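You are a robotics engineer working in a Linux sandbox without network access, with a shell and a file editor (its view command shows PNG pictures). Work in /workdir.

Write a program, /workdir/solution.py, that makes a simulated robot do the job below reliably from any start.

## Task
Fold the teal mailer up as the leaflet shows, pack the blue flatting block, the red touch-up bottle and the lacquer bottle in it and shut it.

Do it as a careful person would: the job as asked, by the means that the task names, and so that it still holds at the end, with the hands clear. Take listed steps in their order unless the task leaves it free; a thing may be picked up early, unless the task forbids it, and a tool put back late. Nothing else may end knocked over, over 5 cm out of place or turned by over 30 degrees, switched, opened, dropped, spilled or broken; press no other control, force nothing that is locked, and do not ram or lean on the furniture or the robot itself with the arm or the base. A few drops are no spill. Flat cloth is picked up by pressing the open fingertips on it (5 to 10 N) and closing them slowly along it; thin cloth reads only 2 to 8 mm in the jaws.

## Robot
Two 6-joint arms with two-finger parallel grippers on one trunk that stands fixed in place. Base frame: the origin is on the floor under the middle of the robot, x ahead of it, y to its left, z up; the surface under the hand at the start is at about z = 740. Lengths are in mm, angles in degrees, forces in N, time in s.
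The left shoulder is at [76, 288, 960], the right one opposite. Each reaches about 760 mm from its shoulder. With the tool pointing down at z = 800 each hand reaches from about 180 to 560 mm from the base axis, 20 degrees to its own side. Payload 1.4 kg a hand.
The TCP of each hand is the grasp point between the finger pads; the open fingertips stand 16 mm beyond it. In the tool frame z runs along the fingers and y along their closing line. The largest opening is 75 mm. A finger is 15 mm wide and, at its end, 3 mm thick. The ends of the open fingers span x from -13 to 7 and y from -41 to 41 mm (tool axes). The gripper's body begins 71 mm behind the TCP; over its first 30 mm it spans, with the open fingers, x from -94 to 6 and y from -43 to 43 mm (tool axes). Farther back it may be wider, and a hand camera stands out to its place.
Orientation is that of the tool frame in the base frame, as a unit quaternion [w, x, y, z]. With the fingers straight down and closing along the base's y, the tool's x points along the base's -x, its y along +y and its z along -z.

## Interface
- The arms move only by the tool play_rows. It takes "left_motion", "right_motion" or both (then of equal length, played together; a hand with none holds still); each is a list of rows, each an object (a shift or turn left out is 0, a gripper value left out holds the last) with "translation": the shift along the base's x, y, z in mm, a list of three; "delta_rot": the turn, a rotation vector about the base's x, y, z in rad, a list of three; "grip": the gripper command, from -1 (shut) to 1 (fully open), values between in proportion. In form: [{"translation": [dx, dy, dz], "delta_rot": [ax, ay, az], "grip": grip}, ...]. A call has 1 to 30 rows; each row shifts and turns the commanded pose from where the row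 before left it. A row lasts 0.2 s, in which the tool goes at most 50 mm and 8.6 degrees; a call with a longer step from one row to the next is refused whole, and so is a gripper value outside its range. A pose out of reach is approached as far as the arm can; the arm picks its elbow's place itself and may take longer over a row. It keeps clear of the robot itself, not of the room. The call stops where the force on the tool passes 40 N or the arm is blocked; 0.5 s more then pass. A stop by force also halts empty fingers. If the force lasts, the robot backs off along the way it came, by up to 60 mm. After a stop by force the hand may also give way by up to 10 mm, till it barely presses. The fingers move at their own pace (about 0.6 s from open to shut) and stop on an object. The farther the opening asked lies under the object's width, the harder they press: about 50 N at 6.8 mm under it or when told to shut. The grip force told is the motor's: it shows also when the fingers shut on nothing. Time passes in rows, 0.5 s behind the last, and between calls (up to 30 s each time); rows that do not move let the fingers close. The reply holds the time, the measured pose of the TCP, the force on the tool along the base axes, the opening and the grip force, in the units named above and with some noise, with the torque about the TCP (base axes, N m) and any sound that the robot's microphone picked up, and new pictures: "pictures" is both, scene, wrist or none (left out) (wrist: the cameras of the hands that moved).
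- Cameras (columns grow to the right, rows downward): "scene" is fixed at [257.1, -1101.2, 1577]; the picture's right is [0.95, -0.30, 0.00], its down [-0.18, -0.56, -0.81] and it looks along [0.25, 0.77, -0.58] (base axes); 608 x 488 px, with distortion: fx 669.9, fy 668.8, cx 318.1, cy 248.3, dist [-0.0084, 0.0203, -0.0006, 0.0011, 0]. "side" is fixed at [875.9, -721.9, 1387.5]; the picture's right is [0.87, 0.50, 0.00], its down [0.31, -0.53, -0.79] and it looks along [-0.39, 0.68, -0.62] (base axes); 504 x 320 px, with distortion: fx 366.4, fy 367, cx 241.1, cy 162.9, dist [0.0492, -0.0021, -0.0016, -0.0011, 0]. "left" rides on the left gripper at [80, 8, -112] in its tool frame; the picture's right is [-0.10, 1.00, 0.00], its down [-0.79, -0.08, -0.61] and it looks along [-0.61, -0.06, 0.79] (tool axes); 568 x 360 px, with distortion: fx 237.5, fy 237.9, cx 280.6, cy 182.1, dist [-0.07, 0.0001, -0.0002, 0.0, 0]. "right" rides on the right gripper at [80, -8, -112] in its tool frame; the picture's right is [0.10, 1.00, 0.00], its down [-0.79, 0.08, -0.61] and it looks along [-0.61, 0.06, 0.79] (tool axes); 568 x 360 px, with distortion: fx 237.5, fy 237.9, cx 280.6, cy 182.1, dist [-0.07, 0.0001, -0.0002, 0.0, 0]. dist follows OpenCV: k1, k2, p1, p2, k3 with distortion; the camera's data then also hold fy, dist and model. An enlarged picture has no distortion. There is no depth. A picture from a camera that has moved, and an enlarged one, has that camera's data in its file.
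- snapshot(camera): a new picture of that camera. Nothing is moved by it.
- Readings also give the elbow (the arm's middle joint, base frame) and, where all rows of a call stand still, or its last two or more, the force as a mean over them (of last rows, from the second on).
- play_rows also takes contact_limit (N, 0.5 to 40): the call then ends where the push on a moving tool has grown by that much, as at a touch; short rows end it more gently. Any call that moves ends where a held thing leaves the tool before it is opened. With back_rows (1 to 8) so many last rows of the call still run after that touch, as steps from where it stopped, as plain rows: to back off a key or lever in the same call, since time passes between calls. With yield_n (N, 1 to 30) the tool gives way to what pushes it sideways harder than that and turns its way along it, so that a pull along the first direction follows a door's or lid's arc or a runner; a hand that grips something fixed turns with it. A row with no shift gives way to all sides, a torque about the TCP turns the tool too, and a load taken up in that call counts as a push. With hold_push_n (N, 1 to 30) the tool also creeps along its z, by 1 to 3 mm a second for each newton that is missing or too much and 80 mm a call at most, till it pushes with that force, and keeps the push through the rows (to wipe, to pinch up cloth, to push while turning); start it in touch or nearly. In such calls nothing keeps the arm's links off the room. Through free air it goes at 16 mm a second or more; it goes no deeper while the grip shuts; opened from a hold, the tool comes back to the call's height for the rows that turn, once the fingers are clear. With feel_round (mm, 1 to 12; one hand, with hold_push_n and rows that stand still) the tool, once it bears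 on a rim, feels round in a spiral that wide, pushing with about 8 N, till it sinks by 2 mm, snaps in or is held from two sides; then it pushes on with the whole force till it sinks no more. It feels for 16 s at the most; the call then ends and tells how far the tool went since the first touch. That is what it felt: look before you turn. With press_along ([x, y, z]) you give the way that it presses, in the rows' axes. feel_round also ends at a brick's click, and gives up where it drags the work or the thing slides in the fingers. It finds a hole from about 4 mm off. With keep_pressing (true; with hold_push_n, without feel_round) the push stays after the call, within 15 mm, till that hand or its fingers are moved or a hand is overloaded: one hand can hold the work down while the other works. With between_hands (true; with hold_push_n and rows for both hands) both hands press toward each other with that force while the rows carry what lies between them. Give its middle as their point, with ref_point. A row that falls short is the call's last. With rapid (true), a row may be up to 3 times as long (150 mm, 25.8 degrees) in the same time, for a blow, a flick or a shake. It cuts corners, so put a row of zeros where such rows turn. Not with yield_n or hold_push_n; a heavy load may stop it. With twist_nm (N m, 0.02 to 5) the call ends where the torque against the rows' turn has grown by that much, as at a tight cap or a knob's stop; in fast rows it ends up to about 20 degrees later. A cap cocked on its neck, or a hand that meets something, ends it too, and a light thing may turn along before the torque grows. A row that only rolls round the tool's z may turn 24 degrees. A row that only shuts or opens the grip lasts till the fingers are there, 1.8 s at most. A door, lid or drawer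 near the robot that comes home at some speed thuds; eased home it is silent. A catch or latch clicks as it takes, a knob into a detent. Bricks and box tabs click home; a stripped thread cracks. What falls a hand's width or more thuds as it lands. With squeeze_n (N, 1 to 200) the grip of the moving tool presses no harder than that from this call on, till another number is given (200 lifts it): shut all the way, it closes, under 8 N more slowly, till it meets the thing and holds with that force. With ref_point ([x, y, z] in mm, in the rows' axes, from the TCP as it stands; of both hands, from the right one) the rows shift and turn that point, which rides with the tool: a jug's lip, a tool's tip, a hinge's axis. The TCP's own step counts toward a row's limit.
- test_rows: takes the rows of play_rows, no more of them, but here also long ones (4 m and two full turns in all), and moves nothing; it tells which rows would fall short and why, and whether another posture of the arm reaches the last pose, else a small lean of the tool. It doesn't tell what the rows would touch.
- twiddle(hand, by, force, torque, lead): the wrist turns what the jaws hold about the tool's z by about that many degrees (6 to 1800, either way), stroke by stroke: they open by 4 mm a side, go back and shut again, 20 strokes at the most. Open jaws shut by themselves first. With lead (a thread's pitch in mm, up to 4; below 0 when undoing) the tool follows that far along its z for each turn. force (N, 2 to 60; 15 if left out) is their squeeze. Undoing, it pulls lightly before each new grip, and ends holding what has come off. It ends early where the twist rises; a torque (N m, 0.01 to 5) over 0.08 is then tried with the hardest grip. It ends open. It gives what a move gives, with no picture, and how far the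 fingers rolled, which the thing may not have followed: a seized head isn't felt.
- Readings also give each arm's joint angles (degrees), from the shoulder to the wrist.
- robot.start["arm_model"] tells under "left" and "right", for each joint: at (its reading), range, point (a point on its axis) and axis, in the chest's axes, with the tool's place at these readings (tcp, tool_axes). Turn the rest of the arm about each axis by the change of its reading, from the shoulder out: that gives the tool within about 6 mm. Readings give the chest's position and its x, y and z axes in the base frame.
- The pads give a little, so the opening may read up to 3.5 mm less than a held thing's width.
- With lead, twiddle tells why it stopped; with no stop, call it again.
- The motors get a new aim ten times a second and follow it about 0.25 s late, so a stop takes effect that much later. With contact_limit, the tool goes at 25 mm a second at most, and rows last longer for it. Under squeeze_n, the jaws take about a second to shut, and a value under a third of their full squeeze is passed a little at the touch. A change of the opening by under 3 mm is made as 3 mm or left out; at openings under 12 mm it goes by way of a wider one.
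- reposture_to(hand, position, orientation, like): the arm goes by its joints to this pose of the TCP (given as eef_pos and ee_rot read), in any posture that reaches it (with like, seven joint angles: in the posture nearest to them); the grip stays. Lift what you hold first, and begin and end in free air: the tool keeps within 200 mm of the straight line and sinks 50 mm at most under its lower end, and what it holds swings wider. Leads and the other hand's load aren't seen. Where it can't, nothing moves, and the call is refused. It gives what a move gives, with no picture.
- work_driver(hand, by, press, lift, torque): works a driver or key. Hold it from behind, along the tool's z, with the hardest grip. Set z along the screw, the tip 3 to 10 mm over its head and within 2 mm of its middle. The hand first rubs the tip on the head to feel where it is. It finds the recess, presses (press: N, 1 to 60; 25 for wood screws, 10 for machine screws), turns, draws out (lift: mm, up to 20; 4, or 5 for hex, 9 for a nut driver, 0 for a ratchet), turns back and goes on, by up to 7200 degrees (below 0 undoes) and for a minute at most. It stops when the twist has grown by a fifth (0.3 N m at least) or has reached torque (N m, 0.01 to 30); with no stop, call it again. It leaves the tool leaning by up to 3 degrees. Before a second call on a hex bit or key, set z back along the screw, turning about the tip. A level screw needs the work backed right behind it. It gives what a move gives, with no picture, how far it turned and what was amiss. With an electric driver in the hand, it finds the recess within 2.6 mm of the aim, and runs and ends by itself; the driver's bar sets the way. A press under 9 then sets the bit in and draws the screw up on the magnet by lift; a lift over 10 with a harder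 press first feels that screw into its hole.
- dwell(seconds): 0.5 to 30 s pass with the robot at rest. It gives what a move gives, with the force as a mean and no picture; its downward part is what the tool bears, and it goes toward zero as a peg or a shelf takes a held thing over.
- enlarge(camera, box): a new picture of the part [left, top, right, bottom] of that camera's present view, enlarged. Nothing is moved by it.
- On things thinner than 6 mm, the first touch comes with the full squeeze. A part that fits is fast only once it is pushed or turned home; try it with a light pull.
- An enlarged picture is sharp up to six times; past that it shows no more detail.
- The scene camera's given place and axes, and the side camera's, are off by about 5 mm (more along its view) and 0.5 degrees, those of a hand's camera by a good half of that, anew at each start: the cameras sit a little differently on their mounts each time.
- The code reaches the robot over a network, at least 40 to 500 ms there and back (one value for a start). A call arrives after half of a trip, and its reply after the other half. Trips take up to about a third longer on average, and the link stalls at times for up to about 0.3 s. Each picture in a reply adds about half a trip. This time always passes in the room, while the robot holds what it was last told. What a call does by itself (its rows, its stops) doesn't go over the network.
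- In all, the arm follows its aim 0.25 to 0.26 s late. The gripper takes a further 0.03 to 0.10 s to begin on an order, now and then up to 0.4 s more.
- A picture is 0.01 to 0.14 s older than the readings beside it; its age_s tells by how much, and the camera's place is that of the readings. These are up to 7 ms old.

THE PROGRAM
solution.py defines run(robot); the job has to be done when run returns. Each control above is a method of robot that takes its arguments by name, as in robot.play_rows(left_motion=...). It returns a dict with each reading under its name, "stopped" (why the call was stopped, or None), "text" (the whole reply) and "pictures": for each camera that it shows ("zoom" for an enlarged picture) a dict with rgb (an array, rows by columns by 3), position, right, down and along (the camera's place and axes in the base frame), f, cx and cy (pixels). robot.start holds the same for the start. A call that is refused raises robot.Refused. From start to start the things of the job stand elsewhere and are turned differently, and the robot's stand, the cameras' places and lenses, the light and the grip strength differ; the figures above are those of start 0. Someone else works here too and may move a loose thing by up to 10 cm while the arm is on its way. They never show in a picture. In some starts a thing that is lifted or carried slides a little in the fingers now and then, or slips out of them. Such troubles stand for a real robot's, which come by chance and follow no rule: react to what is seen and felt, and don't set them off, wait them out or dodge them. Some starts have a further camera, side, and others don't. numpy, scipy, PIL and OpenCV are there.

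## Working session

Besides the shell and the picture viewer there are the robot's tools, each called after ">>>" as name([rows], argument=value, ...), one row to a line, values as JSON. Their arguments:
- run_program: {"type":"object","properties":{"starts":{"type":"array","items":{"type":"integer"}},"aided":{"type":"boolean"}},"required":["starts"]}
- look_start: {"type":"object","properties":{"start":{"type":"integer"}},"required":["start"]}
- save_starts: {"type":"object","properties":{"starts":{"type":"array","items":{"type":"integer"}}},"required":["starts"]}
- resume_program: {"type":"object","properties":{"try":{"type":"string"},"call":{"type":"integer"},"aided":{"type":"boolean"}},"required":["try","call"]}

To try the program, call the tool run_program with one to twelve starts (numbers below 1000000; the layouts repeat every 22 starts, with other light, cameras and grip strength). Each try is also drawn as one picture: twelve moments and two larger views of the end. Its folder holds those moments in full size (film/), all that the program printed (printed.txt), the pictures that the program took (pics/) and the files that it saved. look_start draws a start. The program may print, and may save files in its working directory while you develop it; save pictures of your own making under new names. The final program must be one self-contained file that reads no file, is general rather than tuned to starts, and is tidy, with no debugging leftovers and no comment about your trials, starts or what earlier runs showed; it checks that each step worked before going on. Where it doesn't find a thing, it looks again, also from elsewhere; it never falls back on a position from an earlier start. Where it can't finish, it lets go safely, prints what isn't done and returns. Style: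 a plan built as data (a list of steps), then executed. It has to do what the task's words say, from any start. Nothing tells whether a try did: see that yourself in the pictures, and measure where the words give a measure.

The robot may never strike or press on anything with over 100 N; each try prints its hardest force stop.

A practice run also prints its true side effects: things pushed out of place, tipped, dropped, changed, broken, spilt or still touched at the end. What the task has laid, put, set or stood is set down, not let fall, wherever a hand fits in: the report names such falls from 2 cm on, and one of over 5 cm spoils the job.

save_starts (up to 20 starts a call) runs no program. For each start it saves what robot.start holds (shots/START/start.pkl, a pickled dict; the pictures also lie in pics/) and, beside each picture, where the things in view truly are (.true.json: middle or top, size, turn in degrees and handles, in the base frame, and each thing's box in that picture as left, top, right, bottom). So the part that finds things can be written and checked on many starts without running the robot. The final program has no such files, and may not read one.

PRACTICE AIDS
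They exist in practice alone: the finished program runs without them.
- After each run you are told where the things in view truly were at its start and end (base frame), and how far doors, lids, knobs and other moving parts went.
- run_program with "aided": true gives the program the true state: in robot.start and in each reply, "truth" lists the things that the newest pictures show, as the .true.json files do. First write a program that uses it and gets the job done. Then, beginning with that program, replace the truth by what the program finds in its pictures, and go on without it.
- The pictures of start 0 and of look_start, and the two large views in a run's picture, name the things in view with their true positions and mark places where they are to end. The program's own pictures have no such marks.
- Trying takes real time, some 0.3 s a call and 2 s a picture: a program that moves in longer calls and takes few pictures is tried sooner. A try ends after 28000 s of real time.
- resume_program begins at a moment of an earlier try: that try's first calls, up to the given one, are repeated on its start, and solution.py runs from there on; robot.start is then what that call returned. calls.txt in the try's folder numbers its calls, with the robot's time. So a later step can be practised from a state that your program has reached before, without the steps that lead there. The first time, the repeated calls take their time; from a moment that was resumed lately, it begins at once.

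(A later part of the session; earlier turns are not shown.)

```bash
cd /workdir && ls && wc -l src/*.py && cat mk.sh lg && cat src/a_geo.py src/b_arm.py
```

```text
box.py
devlib.py
dry.py
e.py
kin.py
lg
m.jpg
mk.sh
mont.py
off.py
pics
runs
shots
solution.py
src
start0
t1.py
tmp
vis.py
  170 src/a_geo.py
  110 src/b_arm.py
  136 src/c_see.py
  163 src/d_fit.py
  119 src/e_rig.py
  225 src/f_steps.py
  210 src/g_walls.py
   76 src/h_sides.py
   93 src/i_lid.py
   34 src/y_exp.py
    1 src/y_flags.py
   80 src/z_dev.py
 1417 total
#!/bin/bash
# mk.sh [last] [run step]
cd /workdir; { cat src/[a-z]_*.py; echo "LAST=${1:-None}"; if [ -n "$2" ]; then echo "RESUME=('$2',$3)"; else echo "RESUME=None"; fi; } > solution.py
python -m pyflakes solution.py 2>/dev/null | head; python -c "import ast;ast.parse(open('solution.py').read())"
[ -n "$2" ] && grep -h "== \(step\|end\) $3 " runs/$2/log.txt; true
#!/bin/bash
# lg [n]: log of the last n runs
for d in $(ls -d /workdir/runs/*|tail -${1:-1}); do echo "--- $(basename $d)"; cut -c1-${W:-250} $d/log.txt | sed -E "s/ (LFE|LBE|LO|LT|LI|RFE|RBE|RO|RT|RI)=(8[89]|9[0-3])\b//g" | tail -${T:-70}; done
import cv2
import numpy as np
from scipy.spatial.transform import Rotation

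TABLE = 740.0
CARD = 3.0
UP = np.array([0.0, 0.0, 1.0])
TIP = np.array([0.0, 0.0, 16.0])
CORNER = np.array([5.0, 0.0, 16.0])
HANDS = ("left", "right")
OTHER = {"left": "right", "right": "left"}
OUTWARD = {"left": 1, "right": -1}


class Trouble(Exception):
    """A step did not come out as it should."""


# ---------------------------------------------------------------- geometry

def vec(*values):
    return np.array(values, float)


def unit(v):
    return np.asarray(v, float) / np.linalg.norm(v)


def sin(degrees):
    return np.sin(np.radians(degrees))


def cos(degrees):
    return np.cos(np.radians(degrees))


def wrap(degrees):
    return (degrees + 180) % 360 - 180


def heading(degrees):
    return vec(cos(degrees), sin(degrees), 0)


def bearing(v):
    return np.degrees(np.arctan2(v[1], v[0]))


def rot(rotvec):
    return cv2.Rodrigues(np.asarray(rotvec, float))[0]


def turn(axis, degrees):
    return rot(np.asarray(axis, float) * np.radians(degrees))


def rotvec(R):
    return Rotation.from_matrix(R).as_rotvec()


def inside(polygon, points):
    a, b = polygon, np.roll(polygon, -1, 0)
    x, y = points[:, :1], points[:, 1:2]
    cut = (b[:, 0] - a[:, 0]) * (y - a[:, 1]) / (b[:, 1] - a[:, 1] + 1e-12) + a[:, 0]
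    return (((a[:, 1] > y) != (b[:, 1] > y)) & (x < cut)).sum(1) % 2 == 1


# ---------------------------------------------------------------- the mailer
# Its frame lies under the middle of the floor panel: u to the right, v toward the lid, w up.

def make_panels():
    """name: (parent, point on the crease, axis that folds it inward, outline on the flat blank)"""
    def arc(u, v, radius, first, last, n):
        return [(u + radius * cos(t), v + radius * sin(t)) for t in np.linspace(first, last, n)]

    def strip(u0, u1, half0, half1):
        return [(u0, -half0), (u1, -half1), (u1, half1), (u0, half0)]

    def band(half, v0, v1):
        return [(-half, v0), (half, v0), (half, v1), (-half, v1)]

    panels = {
        "floor": (None, (0, 0), (1, 0), band(85.7, -49, 49)),
        "front": ("floor", (0, -49), (-1, 0),
                  [(-82.4, -49), (-82.4, -114)] + arc(0, -114, 11, 180, 0, 7) + [(82.4, -114), (82.4, -49)]),
        "back": ("floor", (0, 49), (1, 0), band(82.4, 49, 114)),
        "lid": ("back", (0, 114), (1, 0), band(74.4, 114, 208.6)),
        "tuck": ("lid", (0, 208.6), (1, 0),
                 [(-69.4, 208.6), (69.4, 208.6)] + arc(45.4, 243, 24, 0, 90, 5) + arc(-45.4, 243, 24, 90, 180, 5)),
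    }
    ear = [(82.4, 52), (123, 52), (126.5, 55.5), (126.5, 97), (102, 111), (82.4, 112)]
    wing = [(74.4, 117), (84, 118), (94, 122), (104, 129), (116, 140), (129.5, 156), (129.5, 182), (74.4, 202)]
    for sign, side in ((-1, "left "), (1, "right ")):
        for name, parent, outline in (
                ("front ear", "front", [(u, -v) for u, v in ear[::-1]]),
                ("back ear", "back", ear),
                ("wing", "lid", wing),
                ("outer", "floor", strip(85.7, 150.8, 50, 50)),
                ("top", side + "outer", strip(150.8, 157.5, 46, 46)),
                ("inner", side + "top", strip(157.5, 219.5, 46, 43.5))):
            panels[side + name] = (parent, (sign * outline[0][0], 0), (0, -sign),
                                   [(sign * u, v) for u, v in outline[::sign]])
    return {name: (parent, vec(*point, CARD / 2), vec(*axis, 0), np.array(outline, float))
            for name, (parent, point, axis, outline) in panels.items()}


def make_rim(spacing=4.0):
    """Points along all outlines: their panel, place, outward direction and whether they lie on a crease."""
    rows = []
    for index, name in enumerate(NAMES):
        outline = PANELS[name][3]
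        for a, b in zip(outline, np.roll(outline, -1, 0)):
            n = max(1, round(np.linalg.norm(b - a) / spacing))
            out = unit([b[1] - a[1], a[0] - b[0]])
            points = a + np.outer((np.arange(n) + 0.5) / n, b - a)
            crease = np.any([inside(PANELS[m][3], points + 0.4 * out) for m in NAMES if m != name], 0)
            rows += [(index, *point, *out, flag) for point, flag in zip(points, crease)]
    rows = np.array(rows)
    return rows[:, 0].astype(int), rows[:, 1:3], rows[:, 3:5], rows[:, 5] > 0


def hangs_on(name, crease):
    return name is not None and (name == crease or hangs_on(PANELS[name][0], crease))


PANELS = make_panels()
NAMES = list(PANELS)
CREASES = NAMES[1:]
RIM_PANEL, RIM_POINT, RIM_OUT, RIM_CREASE = make_rim()
HANGS_ON = np.array([[hangs_on(name, crease) for crease in CREASES] for name in NAMES])


class Mailer:
    """Its state: place (3), tilt about x and y, yaw, then the angle of every crease (mm, degrees)."""
    KEYS = ["x", "y", "z", "tilt x", "tilt y", "yaw"] + CREASES

    def __init__(self, state):
        self.state = np.array(state, float)
        self.p = self.state[:3]
        self.R = rot(np.radians([state[3], state[4], 0])) @ turn(UP, state[5])
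        self.u, self.v = self.R[:, 0], self.R[:, 1]

    @classmethod
    def lying(cls, x, y, yaw):
        return cls([x, y, TABLE, 0, 0, yaw] + [0] * len(CREASES))

    def __getitem__(self, key):
        return self.state[self.KEYS.index(key)]

    def at(self, u, v, w=0.0):
        return self.p + self.R @ vec(u, v, w)

    def local(self, points):
        return (points - self.p) @ self.R

    def frames(self):
        frames = {"floor": (self.R, self.p)}
        for name, angle in zip(CREASES, self.state[6:]):
            parent, point, axis, _ = PANELS[name]
            R, p = frames[parent]
            fold = turn(axis, angle)
            frames[name] = (R @ fold, p + R @ (point - fold @ point))
        return frames

    def on(self, panel, u, v, w=CARD / 2):
        """Where a point of the flat blank is now."""
        R, p = self.frames()[panel]
        return p + R @ vec(u, v, w)


# ---------------------------------------------------------------- the arms

class Arm:
    """One arm's kinematics, and the errors between its readings and where the hand truly is.

    error: joint offsets (6, degrees), sag under its weight (6, degrees), camera mount (3 mm, 3 degrees).
    """
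    JOINTS = [0, 1, 3, 4, 5, 6]
    ERROR_SPREAD = vec(1.2, 1.8, 2.2, 3, 3, 3, 0, .3, .5, .7, .3, 0, 2.2, 2.2, 2.2, .3, .3, .3)
    PLAY_SPREAD = vec(.1, .1, .12, .25, .25, .25)
    STIFFNESS = vec(80, 80, 80, 10, 10, 10)

    def __init__(self, name, start):
        model, chest = start["arm_model"][name], np.array(start["chest position"], float)
        self.name = name
        self.q0 = np.array(model["at"], float)[self.JOINTS]
        self.limits = np.array(model["range"], float)[self.JOINTS]
        self.points = np.array(model["point"], float)[self.JOINTS] + chest
        self.axes = np.array([unit(model["axis"][j]) for j in self.JOINTS])
        self.tcp = np.array(model["tcp"], float) + chest
        self.R0 = Rotation.from_matrix(np.array(model["tool_axes"]).T).as_matrix()
        self.base = vec(*self.points[0][:2], TABLE)
        self.error = np.zeros(18)
        self.read(start)
        self.resync()
        self.unsure = False

    def read(self, reply):
        self.q = np.array(reply[self.name + "_joint angles"], float)[self.JOINTS]
        self.read_p = np.array(reply[self.name + "_eef_pos"], float)
        self.read_R = Rotation.from_quat(np.roll(reply[self.name + "_ee_rot"], -1)).as_matrix()
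        self.gap = reply[self.name + "_finger_gap"]
        self.force = np.array(reply[self.name + "_force"], float)

    def resync(self):
        """After a stop the robot's command is where the hand has got to."""
        self.command, self.aim, self.aim_q = (self.read_p, self.read_R), self.pose(), self.q
        self.push, self.unsure = np.zeros(3), True

    def forward(self, q):
        R, t, points, axes = np.eye(3), np.zeros(3), [], []
        for point, axis, angle in zip(self.points, self.axes, q - self.q0):
            points.append(R @ point + t)
            axes.append(R @ axis)
            joint = turn(axis, angle)
            R, t = R @ joint, t + R @ (point - joint @ point)
        return R @ self.tcp + t, R @ self.R0, np.array(points), np.array(axes)

    def inverse(self, p, R, q=None):
        """Joint angles for a pose, and how far they keep from their limits (below zero: out of reach)."""
        q = vec(bearing(p - self.base), 40, 90, 35, 90, 0) if q is None else q
        for _ in range(30):
            p_now, R_now, points, axes = self.forward(q)
            miss = np.r_[p - p_now, 200 * rotvec(R @ R_now.T)]
            if np.linalg.norm(miss) < 0.2:
                q = wrap(q)
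                return q, np.minimum(q - self.limits[:, 0], self.limits[:, 1] - q).min()
            J = np.vstack([np.cross(axes, p_now - points).T, 200 * axes.T])
            step = np.degrees(J.T @ np.linalg.solve(J @ J.T + 9 * np.eye(6), miss))
            q = q + step * min(1, 25 / np.abs(step).max())
        return np.clip(wrap(q), *self.limits.T), -90.0

    def offsets(self, q, error):
        p, _, points, axes = self.forward(q)
        return error[:6] + error[6:12] * (np.cross(p - points, -UP) * axes).sum(1) / 400

    def drift(self, q, error, play=0):
        """The rigid motion (R, t) from the hand as read at these joint angles to the true hand."""
        p0, R0 = self.forward(q)[:2]
        p1, R1 = self.forward(q + self.offsets(q, error) + play)[:2]
        return R1 @ R0.T, p1 - R1 @ R0.T @ p0

    def pose(self):
        R, t = self.drift(self.q, self.error)
        return R @ self.read_p + t, R @ self.read_R

    def tip(self, offset=TIP):
        p, R = self.pose()
        return p + R @ offset

    def command_for(self, p, R, push=np.zeros(3)):
        """The pose to ask for so that the hand truly goes to (p, R) while its fingertips push with a force."""
        q, margin = self.inverse(p, R, self.aim_q)
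        if margin > -20:
            self.aim_q = q - self.offsets(q, self.error)
        drift, t = self.drift(self.aim_q, self.error)
        p0, R0, points, axes = self.forward(self.aim_q)
        give = np.cross(axes, p0 + R0 @ TIP - points) @ push / 1000 / self.STIFFNESS
        p1, R1 = self.forward(self.aim_q + np.degrees(give))[:2]
        return drift.T @ (p - t) + p1 - p0, R1 @ R0.T @ drift.T @ R


def tool(along, closing, camera):
    """The hand's orientation: fingers along one direction, closing along another, its camera toward a third."""
    z = unit(along)
    x = unit(np.cross(closing, z))
    x = x if x @ camera > 0 else -x
    return np.column_stack([x, np.cross(z, x), z])


def leaning(toward, tilt):
    """A direction that leans from straight down toward a level one."""
    return unit([toward[0], toward[1], 0]) * sin(tilt) - UP * cos(tilt)


def tip_at(point, R, offset=TIP):
    """The pose that puts a point of the hand (the fingertips, unless told otherwise) at a place."""
    return point - R @ offset, R
```

```bash
cd /workdir && cat src/c_see.py src/d_fit.py src/e_rig.py
```

```text
# ---------------------------------------------------------------- pictures

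class View:
    """A picture with its camera. p and R are the camera's place and axes as best known."""

    def __init__(self, name, picture, arm=None):
        self.name, self.arm = name, arm
        self.image = cv2.GaussianBlur(np.asarray(picture["rgb"], np.float32), (0, 0), 0.7)
        self.given_p = self.p = np.array(picture["position"], float)
        axes = np.column_stack([picture["right"], picture["down"], picture["along"]])
        self.given_R = self.R = Rotation.from_matrix(axes).as_matrix()
        self.f = vec(picture["f"], picture.get("fy", picture["f"]))
        self.centre = vec(picture["cx"], picture["cy"])
        self.dist = np.zeros(5) if picture.get("dist") is None else np.array(picture["dist"], float)
        self.size = vec(*self.image.shape[1::-1])
        if arm:
            self.q, self.tool_R, self.gap = arm.q, arm.read_R, arm.gap
        r, g, b = np.moveaxis(self.image, 2, 0)
        self.green = np.ascontiguousarray(g)
        self.teal = (np.minimum(g, b) - r - np.maximum(0, b - 1.15 * g)) / (r + g + b + 60)
        bench = (r - b) / (r + g + b + 60) > 0.045
        self.label = (self.teal > 0.06).astype(np.float32) - bench
        self.coarse = None

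    def project(self, points):
        d = (np.asarray(points, float) - self.p) @ self.R
        x, y = np.moveaxis(d[..., :2] / np.maximum(d[..., 2:], 1e-3), -1, 0)
        k, r2 = self.dist, np.minimum(x * x + y * y, 3.3)
        radial = 1 + k[0] * r2 + k[1] * r2 ** 2 + k[4] * r2 ** 3
        bent = np.stack([x * radial + 2 * k[2] * x * y + k[3] * (r2 + 2 * x * x),
                         y * radial + k[2] * (r2 + 2 * y * y) + 2 * k[3] * x * y], -1)
        return np.where(((d[..., 2] > 15) & (r2 < 3.2))[..., None], self.centre + self.f * bent, -1e4)

    def rays(self, pixels):
        K = np.array([[self.f[0], 0, self.centre[0]], [0, self.f[1], self.centre[1]], [0, 0, 1]])
        flat = cv2.undistortPoints(np.asarray(pixels, float).reshape(-1, 1, 2), K, self.dist)[:, 0]
        return np.c_[flat, np.ones(len(flat))] @ self.R.T

    def shows(self, pixels, border=4):
        return np.all((pixels > border) & (pixels < self.size - 1 - border), -1)

    @staticmethod
    def sample(layer, pixels):
        return cv2.remap(layer, np.asarray(pixels, np.float32), None, cv2.INTER_LINEAR)

    def overlap(self, frames, shrink=4):
        """How much of a mailer with these panel frames would fall on teal, less what would fall on the bench."""
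        size = (self.size / shrink).astype(int)
        if self.coarse is None:
            grid = np.stack(np.meshgrid(np.arange(size[0]), np.arange(size[1])), -1) * shrink
            straight = np.dstack([(grid - self.centre) / self.f, np.ones(size[::-1])])
            self.coarse = self.sample(cv2.blur(self.label, (shrink, shrink)),
                                      self.project(self.p + 100 * straight @ self.R.T))
        mask = np.zeros(size[::-1], np.uint8)
        for name, (R, p) in frames.items():
            d = (PANELS[name][3] @ R[:, :2].T + p + R[:, 2] * CARD / 2 - self.p) @ self.R
            if d[:, 2].max() > 20:
                pixels = (self.centre + self.f * d[:, :2] / np.maximum(d[:, 2:], 10)) / shrink
                cv2.fillPoly(mask, [np.round(pixels * 8).astype(np.int32)], 1, cv2.LINE_8, 3)
        return float((self.coarse * mask).sum())


def crossings(frames, eye, points):
    """For each ray from the eye and each panel: how far along it meets the panel (1: at its point)."""
    found = np.full((len(points), len(NAMES)), np.inf)
    for index, name in enumerate(NAMES):
        R, p = frames[name]
        origin, rays = (eye - p) @ R, (points - eye) @ R
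        for face in (0, CARD):
            t = (face - origin[2]) / (rays[:, 2] + 1e-9)
            met = (t > 0) & inside(PANELS[name][3], origin[:2] + t[:, None] * rays[:, :2])
            found[met, index] = np.minimum(found[met, index], t[met])
    return found


def expected_edges(frames, view):
    """The points where the picture should show the end of a teal face, against the room or against a cut edge."""
    R = np.array([frames[name][0] for name in NAMES])[RIM_PANEL]
    normal, out = R[:, :, 2], np.einsum("nij,nj->ni", R[:, :, :2], RIM_OUT)
    P = np.einsum("nij,nj->ni", R[:, :, :2], RIM_POINT) + np.array([frames[name][1] for name in NAMES])[RIM_PANEL]
    facing = ((view.p - P) * normal).sum(1) / np.linalg.norm(view.p - P, axis=1)
    P = P + normal * (facing[:, None] > 0) * CARD
    k = np.flatnonzero(view.shows(view.project(P)) & (np.abs(facing) > 0.15))
    P, out, along, panel = P[k], out[k], np.cross(normal[k], out[k]), RIM_PANEL[k]
    distance = np.linalg.norm(P - view.p, axis=1)
    ray = (P - view.p) / distance[:, None]
    across = np.cross(ray, along)
    across *= (np.sign((across * out).sum(1)) / np.linalg.norm(across, axis=1))[:, None]
    before = crossings(frames, view.p, P - out)
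    before[np.arange(len(k)), panel] = np.inf
    cut = np.where(RIM_CREASE[k], 0, CARD * np.maximum(0, -(out * ray).sum(1)))
    beyond = crossings(frames, view.p, P + across * (cut + 1.2)[:, None]).min(1, initial=np.inf)
    free = np.isinf(beyond)
    use = (before.min(1, initial=np.inf) > 1 - 2 / distance) & (free | (cut * view.f[0] / distance > 1.2) & (beyond > 1))
    pixels = view.project(P)
    n = (view.project(P + along) - pixels)[:, ::-1] * [1, -1]
    n *= (np.sign(((view.project(P + across) - pixels) * n).sum(1)) / (np.linalg.norm(n, axis=1) + 1e-9))[:, None]
    return {"P": P[use], "pixel": pixels[use], "normal": n[use], "panel": panel[use], "free": free[use]}


def find_edges(view, edges, reach):
    """How far from each expected point, along its normal, the picture has such an edge, and whether it has one."""
    if not len(edges["P"]):
        return np.zeros(0), np.zeros(0, bool)
    reach = np.broadcast_to(reach, len(edges["P"]))[:, None]
    s = np.arange(-np.ceil(reach.max()) - 2, np.ceil(reach.max()) + 2.1, 0.5)
    n = edges["normal"][:, None]
    line = edges["pixel"][:, None] + n * s[:, None]
    beside = [line + n[..., ::-1] * [shift, -shift] for shift in (-2, 0, 2)]
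    teal = np.array([view.sample(view.teal, points) for points in beside])
    green = np.array([view.sample(view.green, points) for points in beside])
    fades = (teal[..., :-6] - teal[..., 6:]).min(0)
    darkens = 0.25 * ((green[..., :-6] - green[..., 6:]) / (green[..., :-6] + 20)).min(0)
    valid = (teal[1, :, :-6] > 0.08) & view.shows(line[:, 3:-3], 3)
    score, s = np.where(edges["free"][:, None], fades, np.maximum(fades, darkens)) * valid, s[3:-3]
    peak = (score >= np.roll(score, 1, 1)) & (score > np.roll(score, -1, 1)) & (score > 0.05) & (np.abs(s) <= reach)
    peak &= np.roll(valid, 1, 1) & np.roll(valid, -1, 1)
    j = np.argmax(peak * (np.minimum(score, 0.15) + 0.05) / (1 + (s / (0.6 * reach)) ** 2), 1).clip(1, len(s) - 2)
    a, b, c = (score[np.arange(len(j)), j + k] for k in (-1, 0, 1))
    return s[j] + 0.25 * np.clip((a - c) / np.minimum(a - 2 * b + c, -1e-6), -1, 1), peak[np.arange(len(j)), j]


def find_fingertip(view, near):
    """The pixel of the dark fingertip that points up the picture near a pixel, or None."""
    x, y = np.round(near).astype(int)
    patch = cv2.resize(view.image[y - 14:y + 16, x - 14:x + 15].max(2), None, fx=4, fy=4, interpolation=cv2.INTER_CUBIC)
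    dark, light = np.percentile(patch[-24:], 12), np.median(patch[:12])
    if light < 1.6 * dark or patch[:12].min() < 0.7 * light:
        return None
    parts = cv2.connectedComponents((patch < (dark + light) / 2).astype(np.uint8))[1]
    rows, columns = np.nonzero(parts == np.bincount(parts[-4], minlength=2)[1:].argmax() + 1)
    if not len(rows) or rows.min() < 12:
        return None
    return vec(x - 14 + (columns[rows < rows.min() + 6].mean() - 1.5) / 4, y - 14 + (rows.min() - 2) / 4)


class Estimate:
    """What is known about the arms' errors, the fixed cameras and the mailer, refined with every picture."""
    PART = {"left": slice(0, 18), "right": slice(18, 36), "scene": slice(36, 42), "side": slice(42, 48),
            "left play": slice(48, 54), "right play": slice(54, 60), "mailer": slice(60, 60 + len(Mailer.KEYS))}
    EDGE_NOISE = 2.0

    def __init__(self, arms):
        self.arms = arms
        self.x = np.zeros(self.PART["mailer"].stop)
        fixed = vec(6, 6, 6, 0.5, 0.5, 0.5)
        self.cov = np.diag(np.r_[Arm.ERROR_SPREAD, Arm.ERROR_SPREAD, fixed, fixed, np.zeros(len(self.x) - 48)] ** 2)
        self.random = np.random.default_rng(0)

    @property
    def mailer(self):
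        return Mailer(self.x[self.PART["mailer"]])

    def index(self, key):
        return self.PART["mailer"].start + Mailer.KEYS.index(key)

    def spread(self, key):
        return np.sqrt(self.cov[self.index(key), self.index(key)])

    def forget(self, indices, spread):
        self.cov[indices, :] = self.cov[:, indices] = 0
        self.cov[indices, indices] = np.square(spread)

    def expect(self, key, value=None, spread=0.0):
        """Take a new guess for one of the mailer's values."""
        if value is not None:
            self.x[self.index(key)] = value
        self.forget([self.index(key)], spread)

    def suppose(self, guesses):
        """guesses {key: (value, spread)}"""
        for key, (value, spread) in guesses.items():
            self.expect(key, value, spread)

    def loosen(self, keys, spread):
        for key in keys:
            self.cov[self.index(key), self.index(key)] += spread ** 2

    def trust_cameras(self):
        self.forget(np.arange(48), 0)

    def place(self, view, x=None):
        x = self.x if x is None else x
        error = x[self.PART[view.name]]
        if view.arm:
            R, t = view.arm.drift(view.q, error, x[self.PART[view.name + " play"]])
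            view.p = R @ (view.given_p + view.tool_R @ error[12:15]) + t
            view.R = R @ rot(view.tool_R @ np.radians(error[15:])) @ view.given_R
        else:
            view.p, view.R = view.given_p + error[:3], rot(np.radians(error[3:])) @ view.given_R
        return view

    def camera_motion(self, view):
        """How the camera shifts and turns with each value."""
        motion = np.zeros((6, len(self.x)))
        self.place(view)
        p, R = view.p, view.R
        for part in [view.name] + [view.name + " play"] * bool(view.arm):
            for i in range(self.PART[part].start, self.PART[part].stop):
                if self.cov[i, i] > 0:
                    self.place(view, self.x + 0.1 * np.eye(len(self.x))[i])
                    motion[:, i] = np.r_[view.p - p, rotvec(view.R @ R.T)] / 0.1
        self.place(view)
        return motion

    def slopes(self, view, motion, mailer, frames, P, normal, panel):
        """How each edge point moves along its normal in the picture with each value."""
        pixel = view.project(P)
        G = np.stack([((view.project(P + 0.1 * axis) - pixel) * normal).sum(1) / 0.1 for axis in np.eye(3)], 1)
        J = -np.hstack([G, np.cross(P - view.p, G)]) @ motion
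        columns = [G, np.radians(np.cross(P - mailer.p, G))]
        for k, name in enumerate(CREASES):
            (R, p), (_, point, axis, _) = frames[name], PANELS[name]
            columns.append((np.radians((np.cross(R @ axis, P - p - R @ point) * G).sum(1)) * HANGS_ON[panel, k])[:, None])
        J[:, self.PART["mailer"]] = np.hstack(columns)
        return J

    def root(self):
        values, vectors = np.linalg.eigh(self.cov)
        return vectors[:, values > 1e-9] * np.sqrt(values[values > 1e-9])

    def search(self, views, motions, root, tries):
        """A rough fit by the areas of teal, for when the guess may be far off."""
        places = [(view.p, view.R) for view in views]

        def score(z):
            change = root @ z
            frames, total = Mailer((self.x + change)[self.PART["mailer"]]).frames(), 0.0
            for view, motion, (p, R) in zip(views, motions, places):
                twist = motion @ change
                view.p, view.R = p + twist[:3], rot(twist[3:]) @ R
                total += view.overlap(frames)
            return total - 0.5 * z @ z

        best = np.zeros(root.shape[1])
        for width in (1.2, 0.8, 0.5, 0.35, 0.25, 0.15, 0.1):
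            guesses = np.vstack([best, best + width * self.random.standard_normal((tries, len(best)))])
            top = guesses[np.argsort([-score(z) for z in guesses])[:5]]
            best = max([top[0], top.mean(0)], key=score)
        return best

    def fit(self, views, tries=0):
        """Bring the estimate into line with these pictures. Gives the share of expected edges found in each."""
        for hand in HANDS:
            self.x[self.PART[hand + " play"]] = 0
            self.forget(np.arange(len(self.x))[self.PART[hand + " play"]], Arm.PLAY_SPREAD)
        motions = [self.camera_motion(view) for view in views]
        root, x0 = self.root(), self.x.copy()
        z = self.search(views, motions, root, tries) if tries else np.zeros(root.shape[1])
        for width in np.array([1, 0.7, 0.45, 0.3, 0.2, 0.1, 0.05, 0]) * (1.0 if tries else 2.5):
            self.x = x0 + root @ z
            mailer = self.mailer
            frames, rows, misses, reaches, shares = mailer.frames(), [], [], [], []
            for view, motion in zip(views, motions):
                edges = expected_edges(frames, self.place(view))
                J = self.slopes(view, motion, mailer, frames, edges["P"], edges["normal"], edges["panel"]) @ root
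                reach = np.clip(width * np.linalg.norm(J, axis=1), 0, 32) + 3
                miss, found = find_edges(view, edges, reach)
                rows.append(J[found]), misses.append(miss[found]), reaches.append(reach[found])
                shares.append(found.sum() / (len(found) + 1))
            J, miss, reach = np.vstack(rows), np.concatenate(misses), np.concatenate(reaches)
            step = np.zeros(len(z))
            for soft in (1, 0.5, 0.35, 0.35):
                weight = 1 / (1 + ((miss - J @ step) / (soft * reach)) ** 2) ** 2 / (self.EDGE_NOISE * reach / 3) ** 2
                information = np.eye(len(z)) + J.T @ (J * weight[:, None])
                step = np.linalg.solve(information, J.T @ (weight * miss) - z)
            z = z + step
        self.x, self.cov = x0 + root @ z, root @ np.linalg.solve(information, root.T)
        self.share_errors()
        for view in views:
            self.place(view)
        return shares

    def fit_fingertips(self, view):
        """The fingertips in a hand's own picture tell how its camera sits on the mount."""
        points = view.arm.read_p + np.array([[5.7, s * (view.gap / 2 + 2), 16] for s in (-1, 1)]) @ view.tool_R.T
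        mount = np.arange(12, 18) + self.PART[view.name].start

        def pixels(error):
            view.p = view.given_p + view.tool_R @ error[:3]
            view.R = rot(view.tool_R @ np.radians(error[3:])) @ view.given_R
            return view.project(points)

        expected = pixels(self.x[mount])
        seen = [find_fingertip(view, pixel) for pixel in expected]
        if all(pixel is not None for pixel in seen):
            J = np.zeros((4, len(self.x)))
            J[:, mount] = np.column_stack([(pixels(self.x[mount] + 0.1 * e) - expected).ravel() / 0.1 for e in np.eye(6)])
            miss, noise = (seen - expected).ravel(), J @ self.cov @ J.T + 1.5 ** 2 * np.eye(4)
            if miss @ np.linalg.solve(noise, miss) < 20:
                gain = self.cov @ J.T @ np.linalg.inv(noise)
                self.x, self.cov = self.x + gain @ miss, self.cov - gain @ J @ self.cov
        self.share_errors()

    def share_errors(self):
        for hand in HANDS:
            self.arms[hand].error = self.x[self.PART[hand]].copy()


# ---------------------------------------------------------------- moving and looking

class Rig:
    """The robot, moved in true poses."""

    def __init__(self, robot):
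        self.robot = robot
        self.arms = {hand: Arm(hand, robot.start) for hand in HANDS}
        self.known = Estimate(self.arms)
        self.fixed = {name: View(name, picture) for name, picture in robot.start["pictures"].items() if name not in HANDS}
        self.stopped = None
        self.clicks = 0

    @property
    def mailer(self):
        return self.known.mailer

    def take(self, reply):
        self.clicks += sum(line.count("click") for line in reply["text"].split("\n") if line.startswith("heard"))
        for arm in self.arms.values():
            if arm.name + "_eef_pos" in reply:
                arm.read(reply)
        return reply

    def line(self, hand, poses, step=35.0, swing=7.0):
        """Poses a row apart, on straight lines from the hand's present aim through the given ones."""
        (p, R), path = self.arms[hand].aim, []
        for p_next, R_next in poses:
            change = rotvec(R_next @ R.T)
            n = int(np.ceil(max(np.linalg.norm(p_next - p) / step, np.degrees(np.linalg.norm(change)) / swing, 0.5)))
            path += [(p + (p_next - p) * t, rot(change * t) @ R) for t in np.arange(1, n + 1) / n]
            p, R = p_next, R_next
        return path

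    def play(self, paths, gaps=None, pushes=None, **options):
        """Run paths {hand: poses}, together. False if it was cut short.

        gaps {hand: opening, or one for each pose}; pushes {hand: force to build up on the way and then keep}.
        """
        n = max(len(path) for path in paths.values())
        rows = {}
        for hand, path in paths.items():
            arm, gap = self.arms[hand], (gaps or {}).get(hand)
            push = (pushes or {}).get(hand)
            push = arm.push if push is None else push
            p, R = arm.command
            rows[hand] = []
            for i in range(n):
                k = (i * len(path)) // n
                p_next, R_next = arm.command_for(*path[k], arm.push + (push - arm.push) * (i + 1) / n)
                shift, change = p_next - p, rotvec(R_next @ R.T)
                shift *= min(1, 48 / (np.linalg.norm(shift) + 1e-9))
                change *= min(1, 0.147 / (np.linalg.norm(change) + 1e-9))
                row = {"translation": shift.tolist(), "delta_rot": change.tolist()}
                if gap is not None:
                    row["grip"] = float(np.clip((gap if np.isscalar(gap) else gap[k]) / 37.5 - 1, -1, 1))
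                rows[hand].append(row)
                p, R = p + shift, rot(change) @ R
            arm.command, arm.aim, arm.push = (p, R), path[-1], push
        for first in range(0, n, 30):
            try:
                reply = self.take(self.robot.play_rows(**{h + "_motion": r[first:first + 30] for h, r in rows.items()}, **options))
                self.stopped = reply["stopped"] or ("out of reach" if "out of reach" in reply["text"] else None)
            except self.robot.Refused as refusal:
                self.stopped = str(refusal)
            if self.stopped:
                for hand in paths:
                    self.arms[hand].resync()
                return False
        return True

    def move(self, hand, *poses, gap=None, push=None, step=35.0, swing=7.0, **options):
        return self.play({hand: self.line(hand, poses, step, swing)}, {hand: gap}, {hand: push}, **options)

    def bear(self, hand, push, rows=5):
        return self.play({hand: [self.arms[hand].aim] * rows}, pushes={hand: push})

    def recover(self, hand):
        """After a stop the robot's command isn't known exactly: set it anew, in free air."""
        arm = self.arms[hand]
        if getattr(arm, "unsure", False):
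            p, R = arm.command_for(*arm.aim)
            self.take(self.robot.reposture_to(hand=hand, position=p.tolist(), like=np.insert(arm.q, 2, 0).tolist(),
                                              orientation=np.roll(Rotation.from_matrix(R).as_quat(), 1).tolist()))
            arm.command, arm.unsure = (p, R), False

    def shift(self, hand, by, **options):
        p, R = self.arms[hand].aim
        return self.move(hand, (p + by, R), **options)

    def grip(self, hand, gap, **options):
        return self.play({hand: [self.arms[hand].aim] * 2}, {hand: gap}, **options)

    def wait(self, seconds):
        self.take(self.robot.dwell(seconds=seconds))

    def picture(self, name, around=None, half=300.0):
        if name in HANDS:
            reply = self.take(self.robot.snapshot(camera=name))
            return self.known.place(View(name, reply["pictures"][name], self.arms[name]))
        if around is None:
            return self.known.place(View(name, self.take(self.robot.snapshot(camera=name))["pictures"][name]))
        camera = self.known.place(self.fixed[name])
        size = camera.size / 2 * min(1, 2 * half * camera.f[0] / np.linalg.norm(around - camera.p) / camera.size[0])
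        middle = np.clip(camera.project(around), size, camera.size - size)
        box = [int(round(value)) for value in np.r_[middle - size, middle + size]]
        return self.known.place(View(name, self.take(self.robot.enlarge(camera=name, box=box))["pictures"]["zoom"]))

    def look(self, *cameras, tries=0):
        """Fit the mailer to new pictures. The arms' errors may change with it, and their aims are kept true."""
        before = {hand: arm.drift(arm.aim_q, arm.error) for hand, arm in self.arms.items()}
        views = [self.picture(name, self.mailer.at(0, 30, 40)) for name in cameras]
        self.shares = self.known.fit(views, tries)
        for hand, arm in self.arms.items():
            (R0, t0), (R1, t1), (p, R) = before[hand], arm.drift(arm.aim_q, arm.error), arm.aim
            arm.aim = (R1 @ R0.T @ (p - t0) + t1, R1 @ R0.T @ R)
        return views
```

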